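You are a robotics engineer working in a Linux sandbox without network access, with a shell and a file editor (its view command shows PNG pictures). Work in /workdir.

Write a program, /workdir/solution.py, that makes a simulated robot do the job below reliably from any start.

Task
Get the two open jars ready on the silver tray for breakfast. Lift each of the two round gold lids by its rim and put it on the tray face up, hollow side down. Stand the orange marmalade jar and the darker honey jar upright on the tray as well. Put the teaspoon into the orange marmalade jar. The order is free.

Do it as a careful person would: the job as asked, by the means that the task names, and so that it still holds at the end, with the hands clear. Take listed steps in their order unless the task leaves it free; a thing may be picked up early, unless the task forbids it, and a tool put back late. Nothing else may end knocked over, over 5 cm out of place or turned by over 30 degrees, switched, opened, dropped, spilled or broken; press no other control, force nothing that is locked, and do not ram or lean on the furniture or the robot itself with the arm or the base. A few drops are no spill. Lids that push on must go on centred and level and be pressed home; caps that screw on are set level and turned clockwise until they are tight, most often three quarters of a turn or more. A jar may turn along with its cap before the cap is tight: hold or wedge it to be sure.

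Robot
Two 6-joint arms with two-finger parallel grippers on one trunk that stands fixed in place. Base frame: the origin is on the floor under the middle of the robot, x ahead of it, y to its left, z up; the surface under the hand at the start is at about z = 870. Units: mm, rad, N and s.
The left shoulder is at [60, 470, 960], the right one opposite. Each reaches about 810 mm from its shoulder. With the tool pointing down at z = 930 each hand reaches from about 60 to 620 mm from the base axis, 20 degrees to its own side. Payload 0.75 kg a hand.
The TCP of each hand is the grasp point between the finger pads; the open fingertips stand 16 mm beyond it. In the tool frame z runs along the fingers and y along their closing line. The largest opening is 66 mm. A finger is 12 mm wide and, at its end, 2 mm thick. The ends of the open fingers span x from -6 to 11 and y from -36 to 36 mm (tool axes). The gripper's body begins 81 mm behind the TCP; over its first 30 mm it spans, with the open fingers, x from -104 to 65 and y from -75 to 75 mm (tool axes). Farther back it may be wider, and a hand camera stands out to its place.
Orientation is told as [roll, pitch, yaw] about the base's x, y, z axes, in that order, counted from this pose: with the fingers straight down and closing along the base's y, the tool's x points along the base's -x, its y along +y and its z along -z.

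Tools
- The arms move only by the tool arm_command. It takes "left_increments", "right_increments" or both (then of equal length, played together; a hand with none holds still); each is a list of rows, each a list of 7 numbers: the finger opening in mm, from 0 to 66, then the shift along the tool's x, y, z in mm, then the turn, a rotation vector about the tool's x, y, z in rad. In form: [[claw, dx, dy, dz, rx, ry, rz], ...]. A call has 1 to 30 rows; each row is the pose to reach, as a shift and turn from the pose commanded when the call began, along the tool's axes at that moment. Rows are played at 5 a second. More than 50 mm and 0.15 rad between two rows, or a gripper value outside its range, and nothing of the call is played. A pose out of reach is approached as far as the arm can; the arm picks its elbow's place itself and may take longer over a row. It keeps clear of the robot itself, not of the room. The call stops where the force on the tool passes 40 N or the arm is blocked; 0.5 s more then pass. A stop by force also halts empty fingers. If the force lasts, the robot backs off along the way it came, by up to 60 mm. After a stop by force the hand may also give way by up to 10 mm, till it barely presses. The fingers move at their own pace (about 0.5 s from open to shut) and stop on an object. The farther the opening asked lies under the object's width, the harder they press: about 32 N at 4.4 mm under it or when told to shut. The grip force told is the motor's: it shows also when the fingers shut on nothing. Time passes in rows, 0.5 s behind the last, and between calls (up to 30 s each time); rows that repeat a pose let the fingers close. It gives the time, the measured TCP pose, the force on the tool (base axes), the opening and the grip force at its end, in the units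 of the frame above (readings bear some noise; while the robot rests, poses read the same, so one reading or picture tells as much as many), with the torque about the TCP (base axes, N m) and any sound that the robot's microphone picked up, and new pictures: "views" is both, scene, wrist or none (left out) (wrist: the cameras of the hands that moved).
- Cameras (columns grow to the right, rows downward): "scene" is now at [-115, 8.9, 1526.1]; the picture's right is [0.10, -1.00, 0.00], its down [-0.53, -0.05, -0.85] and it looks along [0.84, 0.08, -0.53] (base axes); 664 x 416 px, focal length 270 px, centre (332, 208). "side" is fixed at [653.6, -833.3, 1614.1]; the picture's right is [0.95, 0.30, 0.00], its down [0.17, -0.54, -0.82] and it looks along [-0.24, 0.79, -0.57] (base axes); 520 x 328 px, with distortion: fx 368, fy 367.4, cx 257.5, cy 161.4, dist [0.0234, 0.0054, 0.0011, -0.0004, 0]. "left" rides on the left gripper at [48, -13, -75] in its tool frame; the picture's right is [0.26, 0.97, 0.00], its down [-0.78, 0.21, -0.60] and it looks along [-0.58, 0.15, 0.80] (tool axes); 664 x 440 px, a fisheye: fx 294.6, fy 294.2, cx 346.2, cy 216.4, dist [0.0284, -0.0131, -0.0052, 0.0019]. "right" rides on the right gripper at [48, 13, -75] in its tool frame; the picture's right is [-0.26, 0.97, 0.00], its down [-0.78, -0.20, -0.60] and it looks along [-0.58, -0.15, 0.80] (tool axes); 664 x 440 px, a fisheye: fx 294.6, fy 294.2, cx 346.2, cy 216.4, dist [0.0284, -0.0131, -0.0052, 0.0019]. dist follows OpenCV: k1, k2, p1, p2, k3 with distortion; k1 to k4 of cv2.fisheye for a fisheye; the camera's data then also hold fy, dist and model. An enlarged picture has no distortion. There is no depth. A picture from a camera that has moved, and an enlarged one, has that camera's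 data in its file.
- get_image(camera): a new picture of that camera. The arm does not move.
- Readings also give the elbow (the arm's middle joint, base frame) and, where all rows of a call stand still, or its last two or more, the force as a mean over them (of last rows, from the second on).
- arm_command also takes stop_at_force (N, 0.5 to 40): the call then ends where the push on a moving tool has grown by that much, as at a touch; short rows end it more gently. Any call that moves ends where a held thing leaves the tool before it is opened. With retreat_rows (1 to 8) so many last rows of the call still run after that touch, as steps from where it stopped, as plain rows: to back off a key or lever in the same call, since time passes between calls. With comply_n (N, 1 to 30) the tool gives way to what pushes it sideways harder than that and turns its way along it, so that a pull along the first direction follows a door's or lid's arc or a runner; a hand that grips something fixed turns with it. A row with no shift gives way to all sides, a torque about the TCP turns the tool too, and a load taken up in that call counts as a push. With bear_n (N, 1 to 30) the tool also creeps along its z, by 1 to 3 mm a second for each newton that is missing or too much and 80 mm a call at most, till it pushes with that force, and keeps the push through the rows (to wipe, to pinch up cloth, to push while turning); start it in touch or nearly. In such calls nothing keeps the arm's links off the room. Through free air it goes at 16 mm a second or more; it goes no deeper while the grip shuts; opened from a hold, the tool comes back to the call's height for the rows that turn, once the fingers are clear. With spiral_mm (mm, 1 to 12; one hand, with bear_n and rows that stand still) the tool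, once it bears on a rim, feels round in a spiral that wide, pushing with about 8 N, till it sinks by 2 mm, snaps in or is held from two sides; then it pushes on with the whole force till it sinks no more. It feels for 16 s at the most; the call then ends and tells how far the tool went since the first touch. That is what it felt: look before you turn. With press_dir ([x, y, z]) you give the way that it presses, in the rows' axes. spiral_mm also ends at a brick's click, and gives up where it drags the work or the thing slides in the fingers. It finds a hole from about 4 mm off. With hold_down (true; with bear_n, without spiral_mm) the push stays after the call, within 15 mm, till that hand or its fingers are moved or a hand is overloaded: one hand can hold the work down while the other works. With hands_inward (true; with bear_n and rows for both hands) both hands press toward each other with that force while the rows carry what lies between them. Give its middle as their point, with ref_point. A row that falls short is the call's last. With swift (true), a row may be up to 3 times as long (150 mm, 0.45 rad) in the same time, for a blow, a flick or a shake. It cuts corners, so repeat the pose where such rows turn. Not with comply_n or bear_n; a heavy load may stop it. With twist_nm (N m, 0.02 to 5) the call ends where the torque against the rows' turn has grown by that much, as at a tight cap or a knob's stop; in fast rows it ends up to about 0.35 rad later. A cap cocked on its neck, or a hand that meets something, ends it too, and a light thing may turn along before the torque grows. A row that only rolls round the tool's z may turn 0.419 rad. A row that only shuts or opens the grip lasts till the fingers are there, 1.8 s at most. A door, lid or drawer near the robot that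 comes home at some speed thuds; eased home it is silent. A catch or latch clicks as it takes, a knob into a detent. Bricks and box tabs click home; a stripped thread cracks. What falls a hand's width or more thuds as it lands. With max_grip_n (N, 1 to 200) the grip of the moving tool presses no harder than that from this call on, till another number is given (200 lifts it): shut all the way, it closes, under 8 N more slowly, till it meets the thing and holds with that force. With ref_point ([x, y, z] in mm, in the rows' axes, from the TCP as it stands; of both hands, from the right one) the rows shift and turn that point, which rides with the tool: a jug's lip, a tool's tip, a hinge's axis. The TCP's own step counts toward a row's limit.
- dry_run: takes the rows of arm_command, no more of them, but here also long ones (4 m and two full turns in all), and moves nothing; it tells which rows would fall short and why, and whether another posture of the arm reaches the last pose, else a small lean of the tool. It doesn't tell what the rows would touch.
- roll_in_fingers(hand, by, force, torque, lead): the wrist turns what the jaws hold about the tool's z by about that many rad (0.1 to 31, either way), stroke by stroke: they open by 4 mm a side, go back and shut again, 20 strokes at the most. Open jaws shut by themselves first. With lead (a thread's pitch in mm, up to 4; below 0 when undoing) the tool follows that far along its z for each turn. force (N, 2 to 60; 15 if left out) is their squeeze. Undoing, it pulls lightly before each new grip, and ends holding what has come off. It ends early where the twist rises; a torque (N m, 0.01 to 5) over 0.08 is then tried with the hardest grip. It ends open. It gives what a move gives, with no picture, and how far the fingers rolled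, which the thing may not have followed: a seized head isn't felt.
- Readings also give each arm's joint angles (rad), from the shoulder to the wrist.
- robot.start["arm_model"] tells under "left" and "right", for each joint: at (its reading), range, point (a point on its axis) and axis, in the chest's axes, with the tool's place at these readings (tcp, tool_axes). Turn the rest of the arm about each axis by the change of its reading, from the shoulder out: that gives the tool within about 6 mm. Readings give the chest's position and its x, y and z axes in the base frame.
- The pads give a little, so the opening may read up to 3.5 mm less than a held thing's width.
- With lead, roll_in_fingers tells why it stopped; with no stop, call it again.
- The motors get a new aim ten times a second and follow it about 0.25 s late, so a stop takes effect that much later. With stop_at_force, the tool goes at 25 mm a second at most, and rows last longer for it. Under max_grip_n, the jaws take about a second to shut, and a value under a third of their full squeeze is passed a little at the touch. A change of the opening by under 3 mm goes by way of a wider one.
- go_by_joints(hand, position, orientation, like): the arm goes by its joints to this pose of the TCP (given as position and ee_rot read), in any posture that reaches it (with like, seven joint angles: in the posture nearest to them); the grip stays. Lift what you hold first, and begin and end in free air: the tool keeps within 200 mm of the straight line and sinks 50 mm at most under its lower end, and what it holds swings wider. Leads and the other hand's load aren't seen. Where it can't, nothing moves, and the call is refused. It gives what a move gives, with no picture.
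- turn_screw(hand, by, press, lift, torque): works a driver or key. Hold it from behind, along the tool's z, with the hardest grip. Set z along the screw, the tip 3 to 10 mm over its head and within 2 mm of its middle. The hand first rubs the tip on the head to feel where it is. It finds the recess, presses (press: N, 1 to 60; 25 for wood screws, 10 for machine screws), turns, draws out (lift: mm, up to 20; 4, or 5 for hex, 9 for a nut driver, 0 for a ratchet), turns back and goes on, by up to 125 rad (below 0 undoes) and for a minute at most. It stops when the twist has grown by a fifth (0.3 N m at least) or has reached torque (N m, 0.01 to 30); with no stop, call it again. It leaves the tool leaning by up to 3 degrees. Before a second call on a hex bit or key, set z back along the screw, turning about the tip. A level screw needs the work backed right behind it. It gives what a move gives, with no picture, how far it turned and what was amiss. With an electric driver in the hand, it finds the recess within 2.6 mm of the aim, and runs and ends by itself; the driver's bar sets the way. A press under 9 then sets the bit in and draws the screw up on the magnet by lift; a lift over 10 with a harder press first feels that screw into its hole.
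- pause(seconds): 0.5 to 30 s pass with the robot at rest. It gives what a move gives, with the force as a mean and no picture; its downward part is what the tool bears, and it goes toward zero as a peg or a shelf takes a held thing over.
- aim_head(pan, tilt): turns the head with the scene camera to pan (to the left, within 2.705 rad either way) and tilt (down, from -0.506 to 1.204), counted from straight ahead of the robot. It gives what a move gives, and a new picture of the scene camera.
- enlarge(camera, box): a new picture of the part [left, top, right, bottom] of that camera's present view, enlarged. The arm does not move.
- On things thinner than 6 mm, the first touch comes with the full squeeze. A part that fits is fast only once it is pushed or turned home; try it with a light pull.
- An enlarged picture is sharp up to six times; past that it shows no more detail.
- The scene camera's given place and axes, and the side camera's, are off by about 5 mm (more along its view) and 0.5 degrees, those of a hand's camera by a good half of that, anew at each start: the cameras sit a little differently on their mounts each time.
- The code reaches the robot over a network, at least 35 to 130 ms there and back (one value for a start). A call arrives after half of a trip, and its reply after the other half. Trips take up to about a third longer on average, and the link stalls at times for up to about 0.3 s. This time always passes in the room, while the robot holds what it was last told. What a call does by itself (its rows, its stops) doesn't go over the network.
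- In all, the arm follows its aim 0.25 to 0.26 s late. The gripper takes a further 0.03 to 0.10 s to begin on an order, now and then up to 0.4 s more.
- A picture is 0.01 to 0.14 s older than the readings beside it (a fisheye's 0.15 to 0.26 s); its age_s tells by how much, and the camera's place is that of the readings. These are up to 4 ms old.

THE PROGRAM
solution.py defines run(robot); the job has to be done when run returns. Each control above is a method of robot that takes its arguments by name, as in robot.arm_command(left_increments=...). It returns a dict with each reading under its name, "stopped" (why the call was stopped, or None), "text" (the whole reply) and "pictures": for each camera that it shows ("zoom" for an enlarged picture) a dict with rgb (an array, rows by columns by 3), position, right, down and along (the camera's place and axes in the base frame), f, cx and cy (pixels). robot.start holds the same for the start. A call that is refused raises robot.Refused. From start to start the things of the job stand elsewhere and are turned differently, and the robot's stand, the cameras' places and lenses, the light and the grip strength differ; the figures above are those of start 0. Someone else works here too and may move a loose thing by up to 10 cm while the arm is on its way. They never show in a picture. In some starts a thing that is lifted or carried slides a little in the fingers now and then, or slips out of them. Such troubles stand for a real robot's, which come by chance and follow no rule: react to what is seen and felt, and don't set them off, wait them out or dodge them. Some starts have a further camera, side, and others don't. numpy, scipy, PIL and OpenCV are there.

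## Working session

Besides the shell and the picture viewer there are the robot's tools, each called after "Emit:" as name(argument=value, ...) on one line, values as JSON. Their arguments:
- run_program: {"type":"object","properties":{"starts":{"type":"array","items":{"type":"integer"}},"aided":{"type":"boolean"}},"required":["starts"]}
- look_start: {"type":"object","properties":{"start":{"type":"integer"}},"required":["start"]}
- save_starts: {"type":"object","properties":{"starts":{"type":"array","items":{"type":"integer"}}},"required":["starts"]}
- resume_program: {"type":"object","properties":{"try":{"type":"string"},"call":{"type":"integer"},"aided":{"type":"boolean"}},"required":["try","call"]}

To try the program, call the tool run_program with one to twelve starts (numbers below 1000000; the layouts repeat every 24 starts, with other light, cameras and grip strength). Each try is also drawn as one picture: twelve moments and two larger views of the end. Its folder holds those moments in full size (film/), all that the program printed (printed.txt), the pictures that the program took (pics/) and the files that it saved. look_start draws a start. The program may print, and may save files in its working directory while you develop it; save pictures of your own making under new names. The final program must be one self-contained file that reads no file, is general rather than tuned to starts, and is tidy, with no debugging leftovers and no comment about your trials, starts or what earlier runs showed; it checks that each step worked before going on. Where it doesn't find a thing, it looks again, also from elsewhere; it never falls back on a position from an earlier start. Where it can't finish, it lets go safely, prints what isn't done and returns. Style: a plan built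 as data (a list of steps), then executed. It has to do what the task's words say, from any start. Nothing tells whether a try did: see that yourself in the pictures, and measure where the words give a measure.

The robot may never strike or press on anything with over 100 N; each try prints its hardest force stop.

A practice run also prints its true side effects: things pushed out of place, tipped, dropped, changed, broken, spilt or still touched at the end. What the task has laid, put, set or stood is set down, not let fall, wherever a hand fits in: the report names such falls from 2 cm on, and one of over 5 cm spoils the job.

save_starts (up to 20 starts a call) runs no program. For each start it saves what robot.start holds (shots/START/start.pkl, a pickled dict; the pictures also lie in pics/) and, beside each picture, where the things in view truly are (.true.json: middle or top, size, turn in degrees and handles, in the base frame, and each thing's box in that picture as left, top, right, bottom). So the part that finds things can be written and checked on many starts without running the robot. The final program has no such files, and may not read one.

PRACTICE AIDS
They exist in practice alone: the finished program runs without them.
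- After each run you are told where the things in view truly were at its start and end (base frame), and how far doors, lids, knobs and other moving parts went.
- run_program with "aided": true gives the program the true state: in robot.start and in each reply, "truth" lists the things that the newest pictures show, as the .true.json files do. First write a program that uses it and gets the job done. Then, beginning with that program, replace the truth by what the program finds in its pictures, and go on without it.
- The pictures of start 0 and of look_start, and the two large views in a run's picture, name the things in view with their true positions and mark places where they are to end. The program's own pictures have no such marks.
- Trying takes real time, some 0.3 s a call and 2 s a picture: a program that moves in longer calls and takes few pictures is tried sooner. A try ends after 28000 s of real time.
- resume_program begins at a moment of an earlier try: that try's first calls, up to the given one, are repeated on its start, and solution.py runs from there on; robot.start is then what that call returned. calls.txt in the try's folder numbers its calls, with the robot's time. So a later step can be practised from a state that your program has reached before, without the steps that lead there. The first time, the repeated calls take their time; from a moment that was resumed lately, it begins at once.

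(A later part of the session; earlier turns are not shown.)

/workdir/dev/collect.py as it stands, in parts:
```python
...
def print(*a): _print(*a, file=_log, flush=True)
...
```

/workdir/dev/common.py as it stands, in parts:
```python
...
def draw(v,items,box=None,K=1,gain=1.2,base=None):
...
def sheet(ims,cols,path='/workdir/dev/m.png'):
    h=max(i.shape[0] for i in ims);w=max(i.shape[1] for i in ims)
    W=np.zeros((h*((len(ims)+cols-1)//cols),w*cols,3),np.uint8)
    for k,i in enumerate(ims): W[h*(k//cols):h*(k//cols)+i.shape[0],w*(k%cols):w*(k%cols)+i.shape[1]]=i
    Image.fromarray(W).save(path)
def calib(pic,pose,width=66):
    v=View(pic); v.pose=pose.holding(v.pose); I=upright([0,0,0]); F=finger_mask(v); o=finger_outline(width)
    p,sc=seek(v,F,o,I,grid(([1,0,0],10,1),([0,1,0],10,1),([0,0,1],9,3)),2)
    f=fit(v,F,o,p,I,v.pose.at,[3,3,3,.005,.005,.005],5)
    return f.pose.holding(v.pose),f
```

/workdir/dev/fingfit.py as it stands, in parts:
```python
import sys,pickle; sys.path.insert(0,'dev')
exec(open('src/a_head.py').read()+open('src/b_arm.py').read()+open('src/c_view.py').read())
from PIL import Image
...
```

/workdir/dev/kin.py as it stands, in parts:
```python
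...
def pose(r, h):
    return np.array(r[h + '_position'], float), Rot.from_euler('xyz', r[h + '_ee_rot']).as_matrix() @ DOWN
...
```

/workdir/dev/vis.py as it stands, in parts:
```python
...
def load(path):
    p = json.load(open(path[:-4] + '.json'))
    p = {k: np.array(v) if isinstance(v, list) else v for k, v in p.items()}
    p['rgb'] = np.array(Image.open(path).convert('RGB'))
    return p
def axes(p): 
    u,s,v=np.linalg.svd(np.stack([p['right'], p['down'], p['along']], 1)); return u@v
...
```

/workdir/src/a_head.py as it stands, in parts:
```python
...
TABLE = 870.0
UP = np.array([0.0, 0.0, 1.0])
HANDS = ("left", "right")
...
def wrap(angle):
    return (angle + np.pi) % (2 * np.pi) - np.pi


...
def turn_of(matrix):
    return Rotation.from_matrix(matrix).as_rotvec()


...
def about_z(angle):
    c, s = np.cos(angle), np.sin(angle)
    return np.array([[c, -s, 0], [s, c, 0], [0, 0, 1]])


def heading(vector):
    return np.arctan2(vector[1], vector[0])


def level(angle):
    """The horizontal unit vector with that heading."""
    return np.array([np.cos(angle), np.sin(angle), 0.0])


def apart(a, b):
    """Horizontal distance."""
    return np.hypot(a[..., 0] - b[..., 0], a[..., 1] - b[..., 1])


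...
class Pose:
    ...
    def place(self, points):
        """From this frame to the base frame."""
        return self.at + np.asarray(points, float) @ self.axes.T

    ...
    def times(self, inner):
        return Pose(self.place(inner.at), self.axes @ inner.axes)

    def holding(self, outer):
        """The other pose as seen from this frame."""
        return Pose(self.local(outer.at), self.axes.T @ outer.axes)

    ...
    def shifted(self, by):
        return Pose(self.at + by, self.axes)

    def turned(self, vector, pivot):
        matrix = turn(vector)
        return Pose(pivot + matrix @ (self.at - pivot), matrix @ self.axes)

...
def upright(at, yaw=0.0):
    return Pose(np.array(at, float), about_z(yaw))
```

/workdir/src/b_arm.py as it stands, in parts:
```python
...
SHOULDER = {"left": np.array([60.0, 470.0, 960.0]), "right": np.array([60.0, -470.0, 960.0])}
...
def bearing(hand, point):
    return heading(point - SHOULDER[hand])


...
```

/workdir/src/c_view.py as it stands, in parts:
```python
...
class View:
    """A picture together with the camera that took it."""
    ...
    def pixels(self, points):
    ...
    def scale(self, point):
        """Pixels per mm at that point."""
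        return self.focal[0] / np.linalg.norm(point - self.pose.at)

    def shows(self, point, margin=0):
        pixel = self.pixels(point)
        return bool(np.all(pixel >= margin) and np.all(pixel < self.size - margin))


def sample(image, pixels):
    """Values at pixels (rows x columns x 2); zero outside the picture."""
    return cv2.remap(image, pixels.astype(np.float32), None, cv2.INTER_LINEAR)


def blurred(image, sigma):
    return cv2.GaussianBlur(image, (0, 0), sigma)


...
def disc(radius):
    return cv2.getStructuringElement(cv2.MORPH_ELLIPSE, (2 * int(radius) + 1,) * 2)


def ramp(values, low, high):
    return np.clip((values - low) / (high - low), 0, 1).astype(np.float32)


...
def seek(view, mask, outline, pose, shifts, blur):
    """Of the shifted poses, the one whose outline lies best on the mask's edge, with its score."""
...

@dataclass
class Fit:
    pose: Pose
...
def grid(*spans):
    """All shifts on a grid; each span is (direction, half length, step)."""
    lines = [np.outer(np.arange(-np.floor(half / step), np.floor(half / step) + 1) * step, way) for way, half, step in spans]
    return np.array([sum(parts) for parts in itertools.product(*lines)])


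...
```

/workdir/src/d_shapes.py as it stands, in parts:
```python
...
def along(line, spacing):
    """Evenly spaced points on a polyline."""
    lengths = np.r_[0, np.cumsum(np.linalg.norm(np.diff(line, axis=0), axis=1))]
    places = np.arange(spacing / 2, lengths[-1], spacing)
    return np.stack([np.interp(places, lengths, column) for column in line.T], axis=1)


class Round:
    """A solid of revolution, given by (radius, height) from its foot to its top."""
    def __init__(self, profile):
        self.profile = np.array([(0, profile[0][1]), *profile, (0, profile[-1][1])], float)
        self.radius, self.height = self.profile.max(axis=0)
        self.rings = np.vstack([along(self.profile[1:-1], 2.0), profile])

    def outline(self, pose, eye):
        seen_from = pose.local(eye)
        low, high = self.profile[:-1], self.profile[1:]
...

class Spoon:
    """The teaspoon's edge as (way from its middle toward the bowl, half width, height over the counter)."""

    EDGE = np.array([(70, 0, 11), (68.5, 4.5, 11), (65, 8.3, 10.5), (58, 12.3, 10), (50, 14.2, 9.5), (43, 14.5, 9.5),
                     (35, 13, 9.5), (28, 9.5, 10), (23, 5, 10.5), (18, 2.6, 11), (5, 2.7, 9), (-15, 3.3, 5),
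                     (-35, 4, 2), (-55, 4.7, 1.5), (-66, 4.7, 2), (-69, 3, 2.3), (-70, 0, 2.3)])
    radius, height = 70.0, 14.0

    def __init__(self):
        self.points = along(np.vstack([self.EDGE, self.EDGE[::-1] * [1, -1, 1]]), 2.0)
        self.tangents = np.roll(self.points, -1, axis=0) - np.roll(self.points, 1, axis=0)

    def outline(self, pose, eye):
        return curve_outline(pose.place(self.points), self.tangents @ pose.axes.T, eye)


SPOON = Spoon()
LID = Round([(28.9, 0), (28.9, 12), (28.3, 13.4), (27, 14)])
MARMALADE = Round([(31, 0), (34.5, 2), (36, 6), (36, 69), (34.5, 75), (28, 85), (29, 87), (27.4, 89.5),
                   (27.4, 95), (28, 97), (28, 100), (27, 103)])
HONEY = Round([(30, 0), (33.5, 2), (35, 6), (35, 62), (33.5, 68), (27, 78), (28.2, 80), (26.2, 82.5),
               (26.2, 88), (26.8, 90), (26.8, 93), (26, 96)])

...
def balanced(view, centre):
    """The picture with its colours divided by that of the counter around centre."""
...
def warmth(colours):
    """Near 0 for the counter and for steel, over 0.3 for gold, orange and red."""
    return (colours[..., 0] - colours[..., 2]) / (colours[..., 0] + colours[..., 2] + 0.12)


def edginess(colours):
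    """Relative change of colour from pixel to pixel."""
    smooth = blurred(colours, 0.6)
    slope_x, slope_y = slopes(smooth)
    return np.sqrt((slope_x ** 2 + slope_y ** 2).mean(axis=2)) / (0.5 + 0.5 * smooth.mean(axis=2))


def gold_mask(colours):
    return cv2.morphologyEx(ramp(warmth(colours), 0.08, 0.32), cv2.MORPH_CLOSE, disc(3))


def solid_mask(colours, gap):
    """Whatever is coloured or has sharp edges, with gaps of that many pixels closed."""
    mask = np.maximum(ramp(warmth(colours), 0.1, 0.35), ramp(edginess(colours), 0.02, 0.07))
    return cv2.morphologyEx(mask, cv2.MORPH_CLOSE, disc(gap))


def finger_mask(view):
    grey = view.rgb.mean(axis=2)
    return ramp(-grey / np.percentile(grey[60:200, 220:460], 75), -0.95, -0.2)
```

View /workdir/dev/m.png

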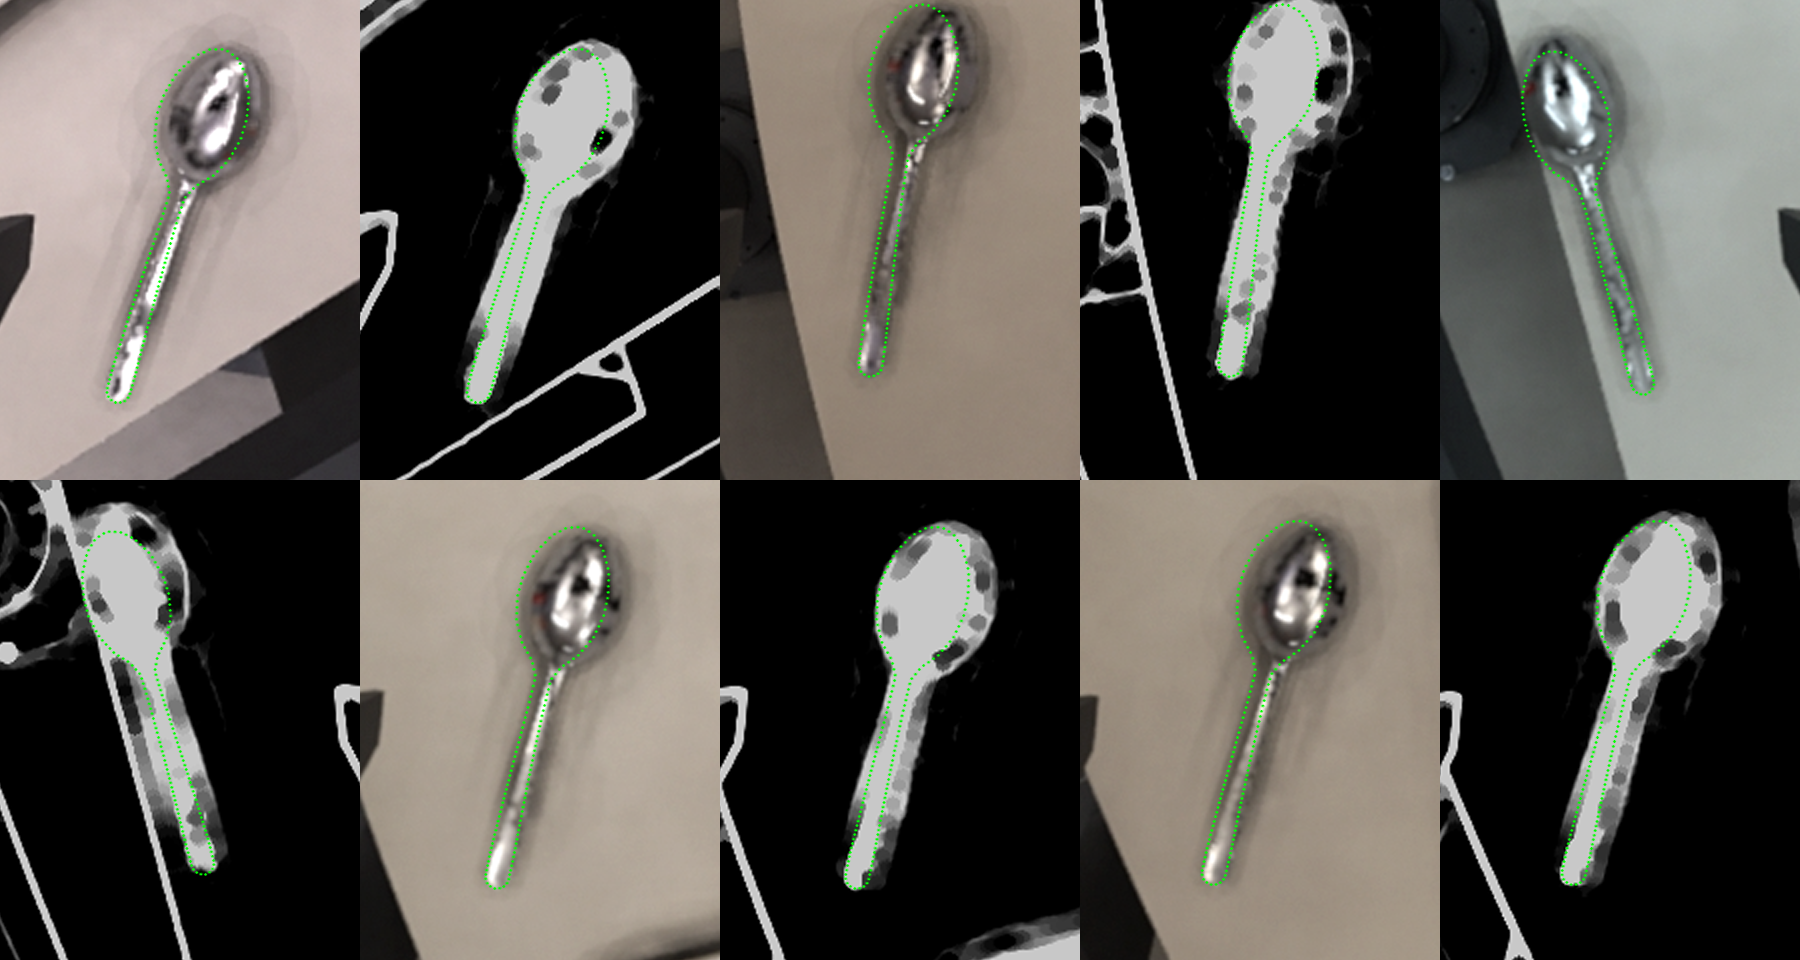

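```bash
cd /workdir && python - <<'E'
s=open('src/d_shapes.py').read()
a=s.index('class Spoon:'); b=s.index('LID = Round')
s=s[:a]+'''def spoon_pattern():
    """Points on the teaspoon (weights above 0) and round it (below 0); x runs toward the bowl."""
    way, half, height = np.array([(-70, 3, 2), (-66, 4.7, 2), (-35, 4, 2), (-15, 3.3, 5), (5, 2.7, 9), (18, 2.6, 11),
                                  (28, 9.5, 10), (43, 14.5, 9), (58, 12.3, 10), (70, 2, 11)]).T
    x = np.arange(-68.0, 69.0, 4.0)
    half, z = np.interp(x, way, half), np.interp(x, way, height)
    on = np.vstack([np.stack([x, part * half, z], axis=1) for part in (-0.7, 0, 0.7)])
    beside = np.vstack([np.stack([x, side * (half + 6), z], axis=1) for side in (-1, 1)])
    beyond = np.array([(side * end, y, 6.5 + 4.5 * side) for side in (-1, 1) for end in (74, 77, 80) for y in (-3, 3)])
    off = np.vstack([beside, beyond])
    return np.vstack([on, off]), np.r_[np.full(len(on), 1 / len(on)), np.full(len(off), -1 / len(off))]


SPOON = spoon_pattern()
'''+s[b:]
s=s.replace('''def finger_mask(view):''','''def steel_mask(colours):
    """Cutlery mirrors the room in sharp, colourless streaks."""
    streaks = np.maximum(ramp(edginess(colours), 0.03, 0.16), ramp(colours.mean(axis=2), 1.2, 1.5))
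    return cv2.morphologyEx(streaks, cv2.MORPH_CLOSE, disc(2)) * ramp(-warmth(colours), -0.3, -0.15)


def finger_mask(view):''')
open('src/d_shapes.py','w').write(s)
s=open('src/c_view.py').read()
s=s.replace('''@dataclass
class Fit:''','''def match(view, mask, pattern, poses, shifts):
    """Of the poses, each with all the shifts, the one whose pattern agrees best with the mask, with its score."""
    points, weights = pattern
    scores = np.array([sample(mask, view.pixels(pose.place(points) + shifts[:, None])) @ weights for pose in poses])
    which, shift = np.unravel_index(scores.argmax(), scores.shape)
    return poses[which].shifted(shifts[shift]), scores.max()


@dataclass
class Fit:''')
open('src/c_view.py','w').write(s)
E
cat > dev/ev3.py <<'E'
exec(open('dev/common.py').read())
ims=[]
X,Y,Z=np.eye(3)
for run in sorted(glob.glob('runs/00[67]_*')):
    D=pickle.load(open(run+'/data.pkl','rb'))
    mount={}
    for h in HANDS:
        c=[calib(d['pics'][h],Pose(*d['pose'])) for d in D if d['hand']==h]
        good=[m for m,f in c if f.support>.95]
        if good: mount[h]=Pose(np.median([m.at for m in good],0),good[0].axes)
    for d in D:
        if d['tag'] not in('teaspoon1','teaspoon2'): continue
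        h=d['hand']; P=Pose(*d['pose']); v=View(d['pics'][h],P.times(mount[h]))
        t=[t for t in d['truth'] if t['name']=='teaspoon'][0]
        E=upright([*t['centre'][:2],TABLE],np.radians(t['yaw'])); col=balanced(v,E.at)
        F=steel_mask(col); t0=time.time()
        p,sc=match(v,blurred(F,2.5),SPOON,[E.turned(UP*a,E.at) for a in np.arange(-3,4)*.06],grid((X,27,3),(Y,27,3),(Z,16,8)))
        p,sc2=match(v,blurred(F,1.2),SPOON,[p.turned(UP*a,p.at) for a in np.arange(-3,4)*.015],grid((X,4,1),(Y,4,1),(Z,6,2)))
        print(run,d['tag'],sc.round(2),sc2.round(2),E.holding(p).place([-52,0,0])-[-52,0,0],np.degrees(turn_of(E.holding(p).axes))[2].round(1),round(time.time()-t0,2))
        c=v.pixels(E.at)
        if d['tag']=='teaspoon1':
          ims.append(draw(v,[(p.place(SPOON[0][SPOON[1]>0]),(0,255,0)),(p.place(SPOON[0][SPOON[1]<0]),(255,0,0))],(c[0]-90,c[1]-120,180,240),1.5))
          ims.append(draw(v,[],(c[0]-90,c[1]-120,180,240),1.5,base=F))
sheet(ims[:12],6)
E
python dev/ev3.py
```

```text
runs/006_start1 teaspoon1 0.61 0.68 [-2.   5.5 -4. ] -1.7 0.35
runs/006_start1 teaspoon2 0.6 0.67 [-12.7   1.7 -22. ] -2.6 0.35
runs/006_start2 teaspoon1 0.51 0.56 [13.4  2.  -8. ] 2.6 0.34
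runs/006_start2 teaspoon2 0.56 0.61 [  5.4  -1.1 -22. ] 0.9 0.36
runs/007_start12 teaspoon1 0.36 0.4 [ 9.1  7.2 -2. ] -2.6 0.33
runs/007_start12 teaspoon2 0.51 0.56 [  2.1   3.2 -12. ] 0.9 0.34
runs/007_start20 teaspoon1 0.58 0.65 [ -4.9   2.4 -10. ] -1.7 0.33
runs/007_start20 teaspoon2 0.61 0.71 [-11.6   0.1 -22. ] -1.7 0.37
runs/007_start39 teaspoon1 0.54 0.61 [-1.9  3.5 -8. ] -2.6 0.33
runs/007_start39 teaspoon2 0.6 0.69 [-10.   -0.4 -22. ] -2.6 0.29
runs/007_start4 teaspoon1 0.66 0.76 [ 7.7  7.3 -2. ] 1.7 0.33
runs/007_start4 teaspoon2 0.63 0.7 [ -5.1   4.7 -22. ] 1.7 0.37
runs/007_start47 teaspoon1 0.65 0.72 [ 3.1 17.4 -8. ] -3.4 0.33
runs/007_start47 teaspoon2 0.63 0.67 [ -6.9   9.9 -22. ] -4.3 0.35
runs/007_start6 teaspoon1 0.67 0.75 [-2.9 -1.3 -2. ] 0.9 0.27
runs/007_start6 teaspoon2 0.62 0.68 [-10.7  -2.9 -22. ] 0.0 0.33
```

View /workdir/dev/m.png

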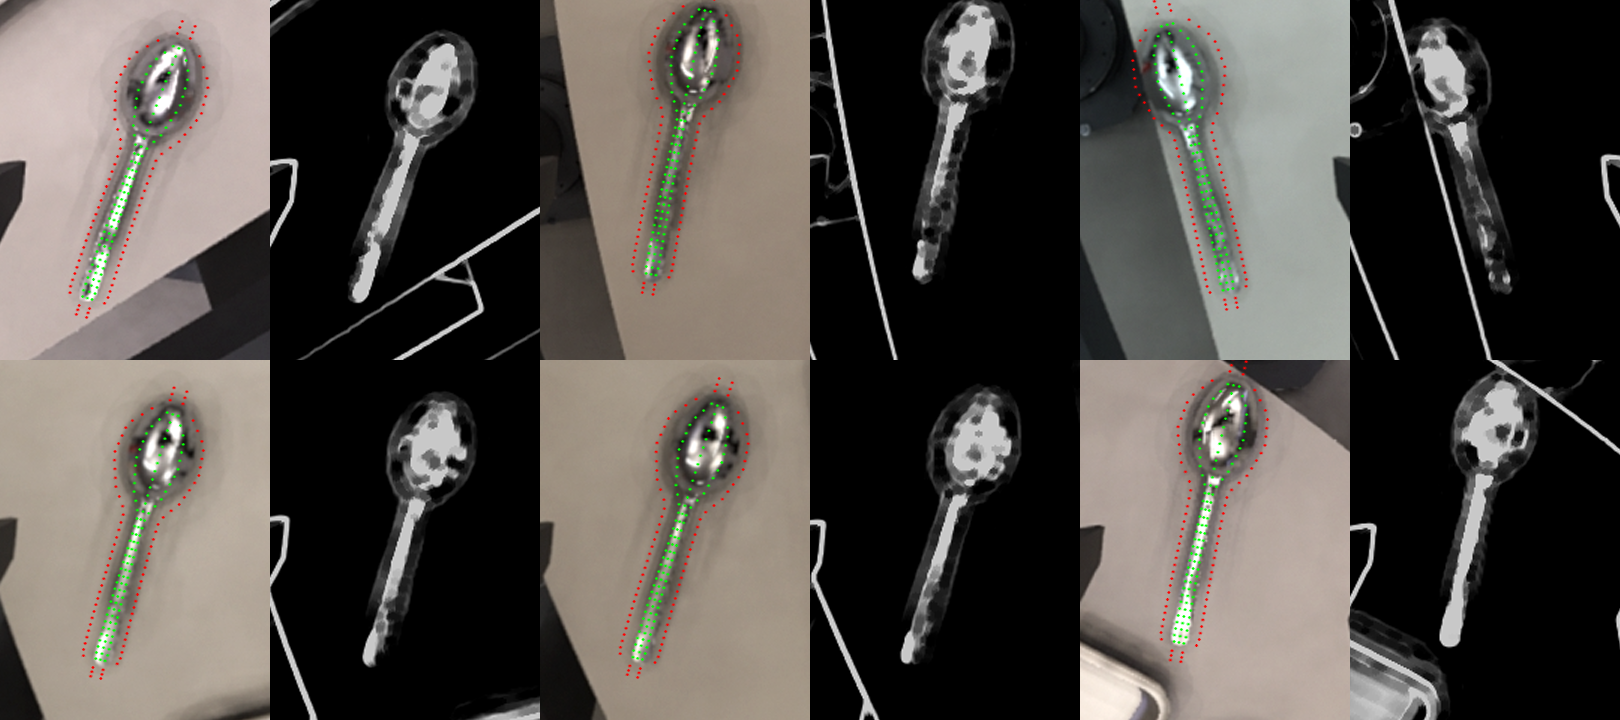

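```bash
cd /workdir && cat > dev/lay.py <<'E'
import json,glob
def layout(s):
    T={}
    for f in sorted(glob.glob(f'/workdir/shots/{s}/pics/*.true.json')):
        for t in json.load(open(f))['things']:
            if 'size' not in t: continue
            n=t['name']
            if n=='lid': n='lid%d'%(t['size'][0]>60.5)
            T[n]=t
    return T
E
cat > dev/t3.py <<'E'
exec(open('dev/common.py').read()); exec(open('dev/lay.py').read())
for s in range(24):
    T={**layout(s+24),**layout(s)} if s<16 else layout(s)
    t=T['teaspoon']; yaw=np.radians(t['yaw']); p=np.array(t['centre'])-52*level(yaw)
    print(s,len(T),p[:2].round(),[(h[0],int(apart(p,SHOULDER[h])),int(np.degrees(wrap(bearing(h,p)-yaw)))) for h in HANDS], 'tray',T['baking tray']['centre'][:2],T['baking tray']['yaw'])
E
python dev/t3.py
```

```text
0 6 [380. 335.] [('l', 347, 88), ('r', 865, 179)] tray [560.0, 96.0] -90.0
1 6 [294.  62.] [('l', 470, -6), ('r', 581, 120)] tray [560.0, 14.0] -90.0
2 6 [300.  37.] [('l', 495, -133), ('r', 560, -7)] tray [596.0, -141.0] -3.0
3 6 [ 285. -324.] [('l', 825, -135), ('r', 267, -28)] tray [560.0, -299.0] -90.0
4 6 [389. 112.] [('l', 486, 111), ('r', 668, -140)] tray [560.0, -60.0] -90.0
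5 6 [290. -85.] [('l', 600, -111), ('r', 448, 15)] tray [560.0, -55.0] -90.0
6 6 [391.  29.] [('l', 551, 136), ('r', 598, -113)] tray [584.0, -129.0] 91.0
7 6 [283.  78.] [('l', 450, -107), ('r', 591, 20)] tray [560.0, -48.0] -90.0
8 6 [365. 203.] [('l', 405, 47), ('r', 738, 154)] tray [560.0, 193.0] -90.0
9 6 [360. 258.] [('l', 367, 55), ('r', 787, 158)] tray [560.0, -20.0] -90.0
10 6 [272. 111.] [('l', 416, -80), ('r', 618, 48)] tray [571.0, 110.0] -87.0
11 6 [315.  29.] [('l', 509, -109), ('r', 560, 12)] tray [560.0, -85.0] -90.0
12 6 [ 287. -234.] [('l', 739, -163), ('r', 327, -44)] tray [594.0, -372.0] -1.0
13 6 [408. 274.] [('l', 399, 82), ('r', 821, 176)] tray [610.0, 132.0] -90.0
14 6 [329. 162.] [('l', 409, 47), ('r', 686, 162)] tray [560.0, 82.0] -90.0
15 6 [311. 293.] [('l', 307, -93), ('r', 803, 13)] tray [560.0, 217.0] -90.0
16 6 [411. 378.] [('l', 363, 91), ('r', 917, 173)] tray [610.0, 145.0] -90.0
17 6 [284. -35.] [('l', 552, -90), ('r', 489, 38)] tray [569.0, -108.0] 88.0
18 6 [278. 217.] [('l', 334, -66), ('r', 720, 55)] tray [560.0, 145.0] -90.0
19 6 [340. 136.] [('l', 436, 36), ('r', 667, 151)] tray [591.0, 104.0] 0.0
20 6 [321. 319.] [('l', 302, -93), ('r', 830, 8)] tray [543.0, 131.0] 3.0
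21 6 [427.  21.] [('l', 579, -165), ('r', 612, -61)] tray [595.0, 50.0] -90.0
22 6 [327.  81.] [('l', 472, 0), ('r', 611, 119)] tray [560.0, 101.0] -90.0
23 6 [384. 137.] [('l', 464, 106), ('r', 688, -146)] tray [586.0, -125.0] 3.0
```

```bash
cd /workdir && cat > dev/t4.py <<'E'
exec(open('dev/common.py').read())
ims=[]
for run in ['runs/006_start2','runs/007_start20']:
    D=pickle.load(open(run+'/data.pkl','rb'))
    for d in D:
        if d['tag'] in ('zoom baking tray','zoom teaspoon','zoom honey jar'): p=d['pics']['zoom']; ims.append(p['rgb']); print(p['rgb'].shape,p['f'])
sheet(ims,3)
E
python dev/t4.py
```

```text
(416, 664, 3) 1066.7
(416, 664, 3) 2763.4
(416, 664, 3) 1955.7
(416, 664, 3) 1009.1
(416, 664, 3) 2315.9
(416, 664, 3) 2173.4
```

View /workdir/dev/m.png

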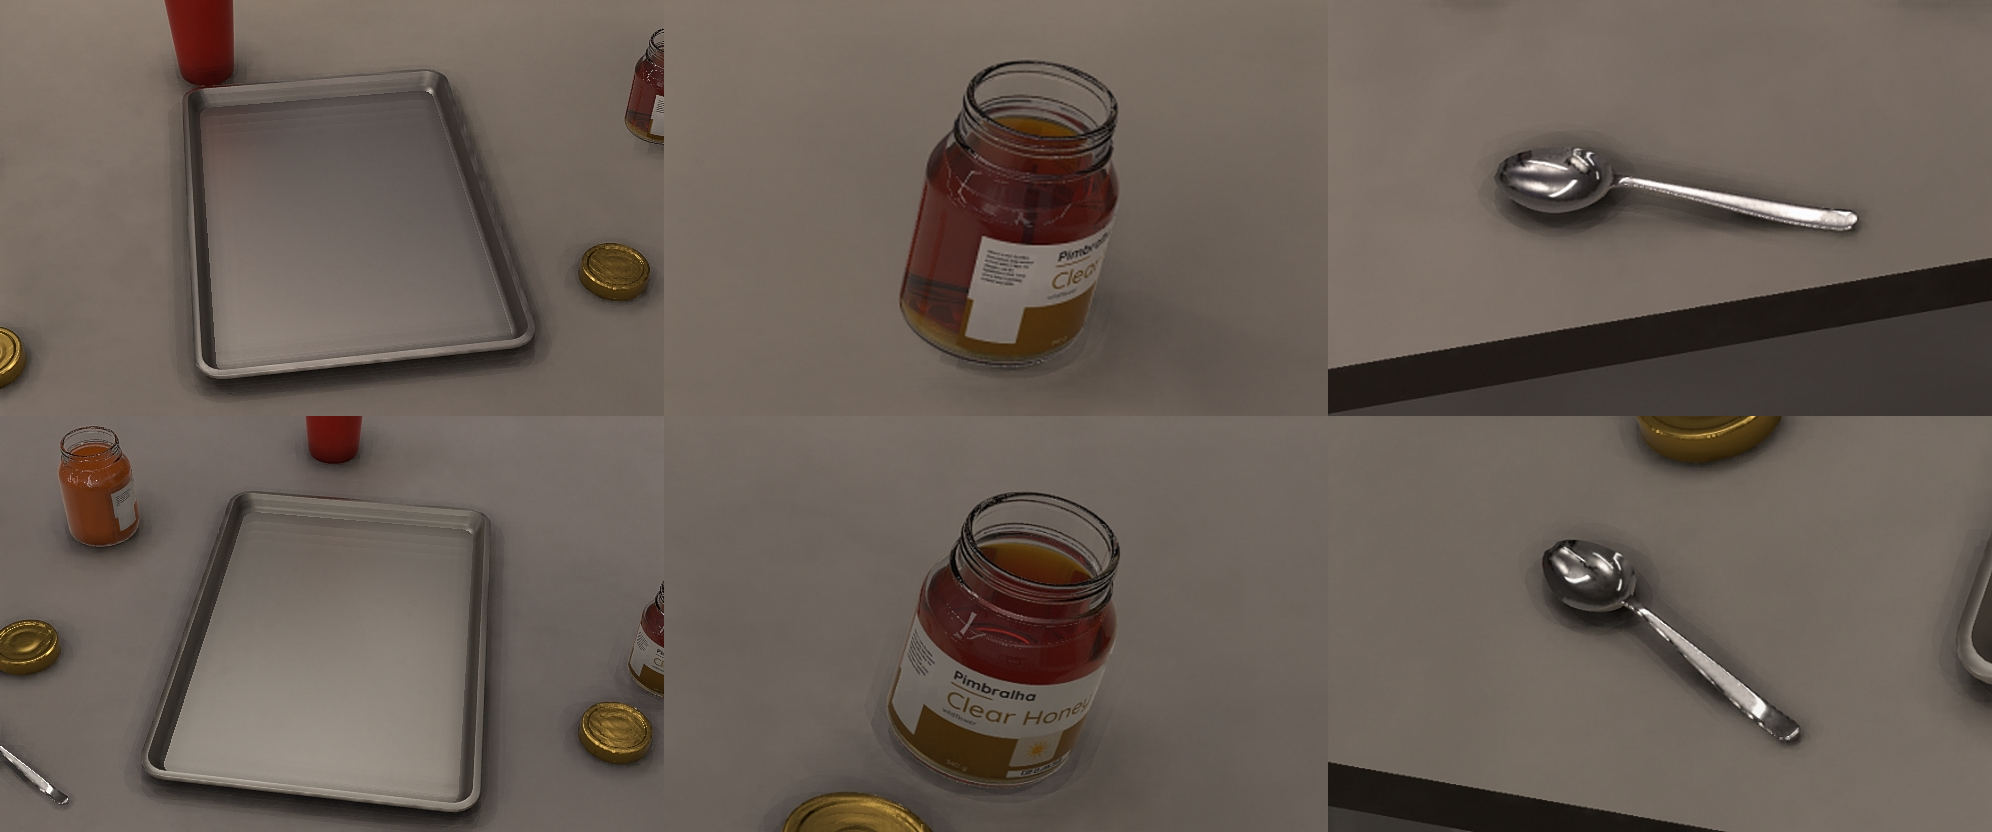

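```bash
cd /workdir && python - <<'E'
s=open('src/a_head.py').read()
s=s.replace('UP = np.array([0.0, 0.0, 1.0])','AHEAD, LEFT, UP = np.eye(3)')
open('src/a_head.py','w').write(s)
s=open('src/d_shapes.py').read()
s=s.replace('''SPOON = spoon_pattern()
''','''def tray_pattern():
    """Points on the tray's rim (weights above 0) and to both sides of it (below 0)."""
    corners = np.array([(1, 1), (-1, 1), (-1, -1), (1, -1), (1, 1)])
    rims = [along(np.c_[corners * (TRAY_HALF - inset), np.full(5, TRAY_HEIGHT - 4)], 20.0) for inset in (3, 10, 36, -22)]
    weights = [np.full(len(rim), sign * 0.5 / len(rim)) for rim, sign in zip(rims, (1, 1, -1, -1))]
    return np.vstack(rims), np.concatenate(weights)


TRAY_HALF, TRAY_HEIGHT, TRAY_WALL, TRAY_FLOOR = np.array([195.0, 135.0]), 18.0, 17.0, 1.5
TRAY_PATTERN, SPOON_PATTERN = tray_pattern(), spoon_pattern()
CUP = Round([(27, 0), (40, 135)])
''')
s=s.replace('''        self.rings = np.vstack([along(self.profile[1:-1], 2.0), profile])
''','''        self.rings = np.vstack([along(self.profile[1:-1], 2.0), profile])
        core = grid((AHEAD, 0.6 * self.radius, 0.3 * self.radius), (LEFT, 0.6 * self.radius, 0.6 * self.radius))
        self.core = np.vstack([core + UP * part * self.height for part in (0.2, 0.45, 0.7)])
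''')
a=s.index('def gold_mask'); b=s.index('def solid_mask')
s=s[:a]+'''def yellowness(colours):
    """Of a warm colour: 0 for red, 1 for yellow."""
    return (colours[..., 1] - colours[..., 2]) / np.maximum(colours[..., 0] - colours[..., 2], 0.02)


def gold(colours):
    return ramp(warmth(colours), 0.08, 0.32) * ramp(yellowness(colours), 0.45, 0.58)


def orange(colours):
    tint = ramp(-np.abs(yellowness(colours) - 0.35), -0.2, -0.13)
    return ramp(warmth(colours), 0.2, 0.35) * tint * ramp(colours[..., 0], 0.55, 0.75)


def amber(colours):
    return ramp(warmth(colours), 0.12, 0.25) * ramp(yellowness(colours), 0.55, 0.4) * ramp(colours[..., 0], 0.8, 0.6)


def scarlet(colours):
    return ramp(warmth(colours), 0.55, 0.68) * ramp(yellowness(colours), 0.2, 0.13) * ramp(colours[..., 0], 0.45, 0.6)


def gold_mask(colours):
    return cv2.morphologyEx(gold(colours), cv2.MORPH_CLOSE, disc(3))


'''+s[b:]
open('src/d_shapes.py','w').write(s)
E
cat > dev/ev4.py <<'E'
exec(open('dev/common.py').read())
ims=[]
for run in sorted(glob.glob('runs/00[67]_*')):
    D=pickle.load(open(run+'/data.pkl','rb'))
    v=View(D[0]['pics']['scene']); col=balanced(v,np.array([500,0,0]))
    im=np.zeros(col.shape)
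    for f,c in ((gold,(255,255,0)),(orange,(0,255,0)),(amber,(0,80,255)),(scarlet,(255,0,0))): im+=f(col)[...,None]*np.array(c)
    im+=ramp(edginess(col),.03,.1)[...,None]*90
    ims.append(cv2.resize(np.clip(im,0,255).astype(np.uint8)[70:290,170:500],None,fx=1.5,fy=1.5,interpolation=cv2.INTER_NEAREST))
sheet(ims,4)
E
python dev/ev4.py
```

```text
(no output)
```

View /workdir/dev/m.png

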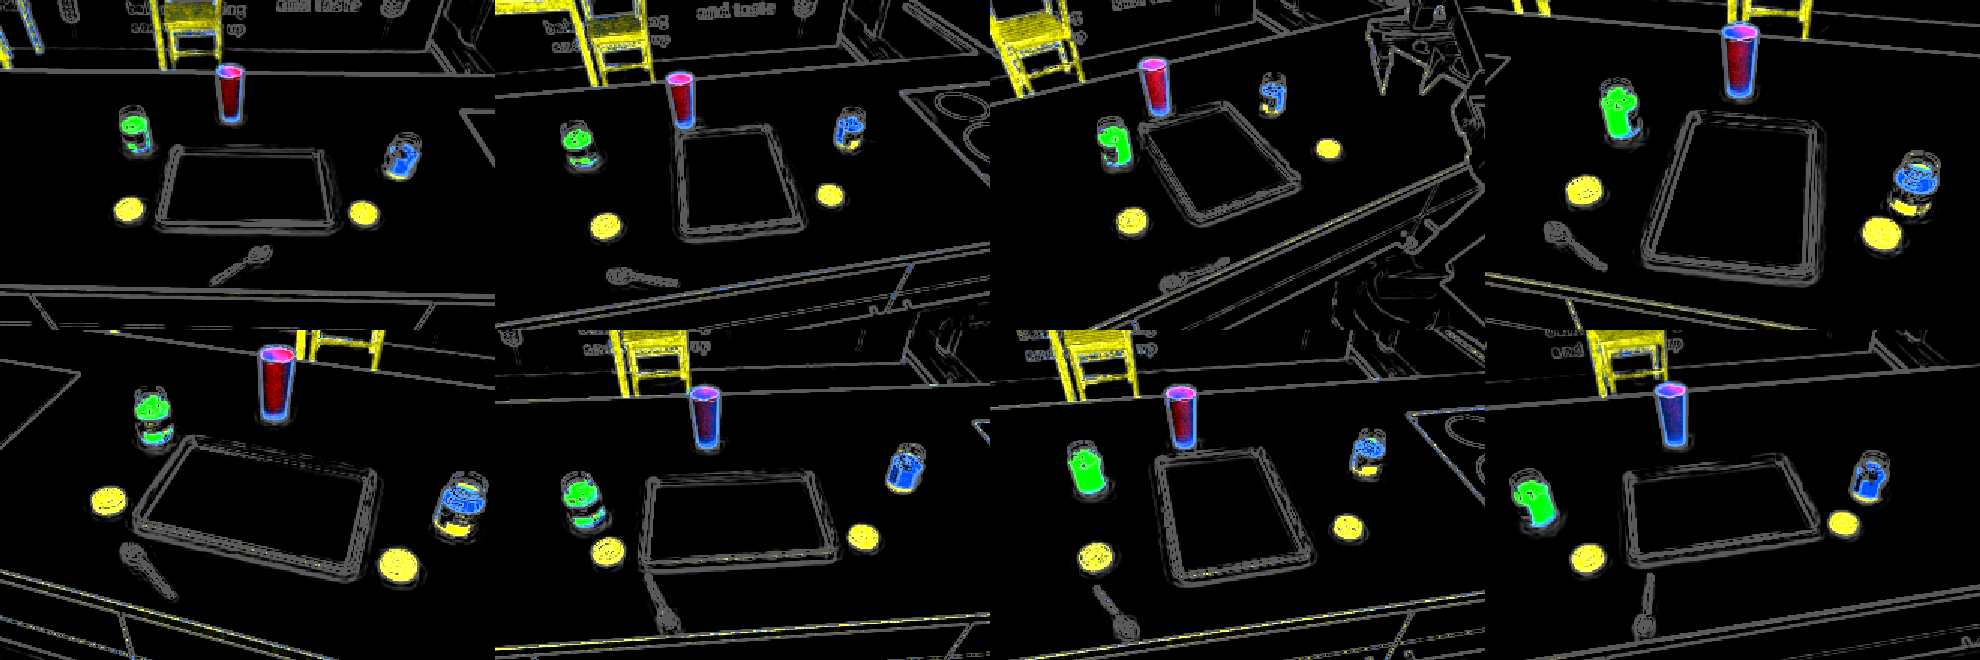

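```bash
cd /workdir && python - <<'E'
s=open('src/d_shapes.py').read()
s=s.replace("return ramp(warmth(colours), 0.55, 0.68) * ramp(yellowness(colours), 0.2, 0.13) * ramp(colours[..., 0], 0.45, 0.6)","return ramp(warmth(colours), 0.35, 0.55) * ramp(yellowness(colours), 0.22, 0.14)")
s=s.replace('''def gold_mask(colours):
    return cv2.morphologyEx(gold(colours), cv2.MORPH_CLOSE, disc(3))


''','')
s=s.replace("CUP = Round([(27, 0), (40, 135)])","CUP_SHAPE = Round([(27, 0), (40, 150)])")
s=s.replace("LID = Round","LID_SHAPE = Round").replace("MARMALADE = Round([(31, 0), (34.5, 2), (36, 6), (36, 69), (34.5, 75), (28, 85), (29, 87), (27.4, 89.5),\n                   ","MARMALADE_SHAPE = Round([(31, 0), (34.5, 2), (36, 6), (36, 69), (34.5, 75), (28, 85), (29, 87), (27.4, 89.5),\n                         ").replace("HONEY = Round([(30, 0), (33.5, 2), (35, 6), (35, 62), (33.5, 68), (27, 78), (28.2, 80), (26.2, 82.5),\n               ","HONEY_SHAPE = Round([(30, 0), (33.5, 2), (35, 6), (35, 62), (33.5, 68), (27, 78), (28.2, 80), (26.2, 82.5),\n                     ")
open('src/d_shapes.py','w').write(s)
E
cat > src/e_find.py <<'E'
# ---------------------------------------------------------------- finding things

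@dataclass(frozen=True, eq=False)
class Kind:
    """A kind of round thing: how it looks and how it is taken."""
    shape: Round
    colour: callable
    cover: float                # the least part of it that shows this colour
    glass: bool = False
    width: float = 0.0          # where the fingers take it
    hold: tuple = (0.0, 0.0)    # the height of that place, and how far it lies beyond the TCP
    pitches: tuple = ()         # leans of the tool, in degrees, the best first
    approach: tuple = ()        # stations on the way in, as (back, up) from the grasp


JAR_PITCHES = (35, 45, 55, 65, 75)
JAR_APPROACH = ((150, 120), (100, 60), (55, 30), (33, 18))
LID = Kind(LID_SHAPE, gold, 0.65, False, 60.0, (9.5, 11.0), (25, 35, 12, 45), ((120, 180), (34, 72), (14, 32), (7, 17)))
MARMALADE = Kind(MARMALADE_SHAPE, orange, 0.25, True, 56.0, (96.0, 6.0), JAR_PITCHES, JAR_APPROACH)
HONEY = Kind(HONEY_SHAPE, amber, 0.15, True, 53.5, (89.0, 6.0), JAR_PITCHES, JAR_APPROACH)
CUP = Kind(CUP_SHAPE, scarlet, 0.8)

TRAY, SPOON, MARMALADE_JAR = "tray", "teaspoon", "marmalade jar"
KINDS = {"cup": CUP, MARMALADE_JAR: MARMALADE, "honey jar": HONEY, "first lid": LID, "second lid": LID}
TO_MOVE = tuple(name for name, kind in KINDS.items() if kind.pitches)
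WORK_MIDDLE, WORK_HALF = np.array([600.0, 0.0, TABLE]), np.array([360.0, 780.0])


def silhouette(view, points, margin):
    """The part of the picture that these points span, widened by margin mm."""
    hull = cv2.convexHull(np.clip(view.pixels(points), -5000, 5000).round().astype(np.int32))
    region = cv2.fillConvexPoly(np.zeros(view.rgb.shape[:2], np.float32), hull, 1)
    return cv2.dilate(region, disc(margin * view.scale(points.mean(axis=0))))


def outline_mask(view, colours, kind, at):
    if kind.glass:
        return solid_mask(colours, np.clip(4 * view.scale(at), 2, 4))
    return cv2.morphologyEx(kind.colour(colours), cv2.MORPH_CLOSE, disc(np.clip(2 * view.scale(at), 1, 3)))


def find_round(view, colours, free, kind):
    """Where a thing of that kind stands on the counter, or None."""
    core = kind.shape.core
    tint = blurred(kind.colour(colours) * free, 0.8)
    places = grid((AHEAD, WORK_HALF[0], 8), (LEFT, WORK_HALF[1], 8))
    pose, cover = match(view, tint, (core, np.full(len(core), 1 / len(core))), [upright(WORK_MIDDLE)], places)
    if cover < kind.cover:
        return None
    mask, toward = outline_mask(view, colours, kind, pose.at), level(heading(pose.at - view.pose.at))
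    shifts = grid((toward, 12 + 0.45 * kind.shape.height, 3), (np.cross(UP, toward), 24, 3))
    pose = seek(view, mask, kind.shape.outline, pose, shifts, 1.5)[0]
    found = fit(view, mask, kind.shape.outline, pose, pose, pose.at, [8, 8, 0, 0, 0, 0], 4, 1.0 * kind.glass)
    return found.pose if found.visible > 0.8 and found.support > 0.4 else None


def from_above(view, image, cell, height):
    """The image laid out on the counter's plane, and the places of its cells."""
    x, y = (np.arange(-half, half + 1, cell) for half in WORK_HALF + 100)
    places = WORK_MIDDLE + np.stack([*np.meshgrid(x, y, indexing="ij"), np.zeros((len(x), len(y)))], axis=2)
    return sample(image, view.pixels(places + height * UP)), places


def sweep(layout, places, pattern, yaws):
    """The pose on the counter at which a flat pattern agrees best with a mask laid out from above."""
    points, weights = pattern
    cell = places[1, 0, 0] - places[0, 0, 0]
    half = int(np.abs(np.linalg.norm(points[:, :2], axis=1)).max() / cell) + 2
    best = (-np.inf, None)
    for yaw in yaws:
        kernel = np.zeros((2 * half + 1,) * 2, np.float32)
        np.add.at(kernel, tuple((half + (points @ about_z(yaw).T)[:, :2] / cell).round().astype(int).T), weights)
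        scores = cv2.filter2D(layout, -1, kernel, borderType=cv2.BORDER_CONSTANT)
        if scores.max() > best[0]:
            best = scores.max(), upright(places[np.unravel_index(scores.argmax(), scores.shape)], yaw)
    return best[1]


def spun(pose, half, step):
    """The pose turned about its own upright by all angles on a grid."""
    return [pose.times(upright((0, 0, 0), angle)) for angle in np.arange(-half, half + step / 2, step)]


def find_tray(view, colours, free):
    edges = ramp(edginess(colours), 0.02, 0.08) * view.usable * free
    edges = blurred(edges, max(3 * view.scale(WORK_MIDDLE), 0.7))
    rough = sweep(*from_above(view, edges, 6, TRAY_HEIGHT - 4), TRAY_PATTERN, np.radians(np.arange(0, 180, 3)))
    pose, score = match(view, edges, TRAY_PATTERN, spun(rough, 0.04, 0.008), grid((AHEAD, 8, 2), (LEFT, 8, 2)))
    return pose if score > 0.3 else None


def find_spoon(view, colours, free):
    """The teaspoon is a narrow thing that is lighter or darker than the plain surface round it."""
    grey, places = from_above(view, colours.mean(axis=2), 2.5, 5)
    plain = cv2.medianBlur(np.clip(grey * 100, 0, 255).astype(np.uint8), 27) / np.float32(100)
    odd = ramp(np.abs(grey / (plain + 0.01) - 1), 0.12, 0.35) * ramp(plain, 0.45, 0.55)
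    odd *= from_above(view, free, 2.5, 5)[0]
    rough = sweep(blurred(odd, 0.8), places, SPOON_PATTERN, np.radians(np.arange(0, 360, 6)))
    mask = blurred(steel_mask(colours) * free, 0.7)
    pose, score = match(view, mask, SPOON_PATTERN, spun(rough, 0.09, 0.03), grid((AHEAD, 10, 2), (LEFT, 10, 2)))
    return pose if score > 0.3 else None


def search(view, scene, wanted):
    """The scene with those of the wanted things added that this view shows."""
    scene = dict(scene)
    colours = balanced(view, scene[TRAY].at if TRAY in scene else WORK_MIDDLE)
    free = np.ones_like(view.usable)
    for name, kind in KINDS.items():
        if name not in scene and (name in wanted or kind is CUP):
            pose = find_round(view, colours, free, kind)
            scene.update({name: pose} if pose else {})
        if name in scene:
            free *= 1 - silhouette(view, kind.shape.outline(scene[name], view.pose.at)[0], 10)
    if TRAY not in scene:
        pose = find_tray(view, colours, free)
        scene.update({TRAY: pose} if pose else {})
    if SPOON not in scene and SPOON in wanted:
        if TRAY in scene:
            corners = np.array([(1, 1, 0), (-1, 1, 0), (-1, -1, 0), (1, -1, 0)])
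            outer, inner = (scene[TRAY].place(corners * [*(TRAY_HALF - inset), 0] + 8 * UP) for inset in (-12, 30))
            free *= 1 - silhouette(view, outer, 0) + silhouette(view, inner, 0)
        pose = find_spoon(view, colours, free)
        scene.update({SPOON: pose} if pose else {})
    return scene


E
cat > dev/ev5.py <<'E'
exec(open('dev/common.py').read())
def report(tag,sc,truth):
    out=[]
    for n,tn in ((TRAY,'baking tray'),(MARMALADE_JAR,'orange marmalade jar'),('honey jar','honey jar'),('first lid','lid'),('second lid','lid'),(SPOON,'teaspoon')):
        if n not in sc: out.append(n[:3]+' MISSING'); continue
        c=[t for t in truth if t['name']==tn]
        if not c: out.append(n[:3]+' ?'); continue
        t=min(c,key=lambda t:apart(np.array(t['centre']),sc[n].at)); e=(sc[n].at-t['centre'])[:2]
        a=wrap(heading(sc[n].axes[:,0])-np.radians(t['yaw']))
        if n==TRAY: a=wrap(2*a)/2
        out.append('%s %3d %3d'%(n[:3],*e)+(' %4.1f'%np.degrees(a) if n in (TRAY,SPOON) else ''))
    print(tag,' | '.join(out),'cup',sc['cup'].at[:2].round() if 'cup' in sc else None)
def overlay(v,sc):
    it=[(KINDS[n].shape.outline(p,v.pose.at)[0][::3],(0,255,0)) for n,p in sc.items() if n in KINDS]
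    if TRAY in sc: it.append((sc[TRAY].place(TRAY_PATTERN[0][:66]),(0,255,255)))
    if SPOON in sc: it.append((sc[SPOON].place(SPOON_PATTERN[0][SPOON_PATTERN[1]<0][::2]),(255,0,0)))
    return it
if __name__=='__main__':
  ims=[]
  for run in sorted(glob.glob('runs/00[67]_*')):
    D=pickle.load(open(run+'/data.pkl','rb'))
    v=View(D[0]['pics']['scene']); t0=time.time()
    sc=search(v,{},(*TO_MOVE,SPOON)); report(run[5:]+' %.1fs'%(time.time()-t0),sc,D[0]['truth'])
    ims.append(draw(v,overlay(v,sc),(170,70,330,220),1.5))
  sheet(ims,4)
E
python dev/ev5.py
```

```text
006_start1 1.9s tra -10  -8  2.3 | mar  12  -3 | hon   6  -5 | fir   6  -4 | sec   8  -4 | tea -53 777 -41.2 cup [875.  59.]
006_start2 2.0s tra  -6  -5  0.0 | mar  13  -5 | hon   3  -6 | fir   3  -4 | sec   8  -4 | tea -54 -896 23.2 cup [864. -54.]
007_start12 1.7s tra  -6   4  0.5 | mar  11   0 | hon  11  -5 | fir   7  -5 | sec   3  -1 | tea 306 722 -90.2 cup [ 865. -330.]
007_start20 1.7s tra -15  -3  0.9 | mar  -6  -4 | hon  -2  -2 | fir  -4  -2 | sec  -5  -3 | tea -86 432 32.2 cup [850. 189.]
007_start39 1.8s tra -14   5  1.4 | mar  -3   4 | hon   3   3 | fir   2   2 | sec  -4   2 | tea  -1   3  2.0 cup [851. 274.]
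007_start4 1.7s tra -16  -2 -0.9 | mar   0  -2 | hon -10   4 | fir  -5   3 | sec   0  -1 | tea -79 577 67.3 cup [851. -13.]
007_start47 1.7s tra -12   1 -1.2 | mar   9   2 | hon  -9   2 | fir  -6   3 | sec   2   3 | tea -96 -929 62.0 cup [854. -62.]
007_start6 1.7s tra -16   5 -2.8 | mar   1   7 | hon  -1  10 | fir   0   7 | sec   0   5 | tea -73 -858 -74.8 cup [892. -61.]
```

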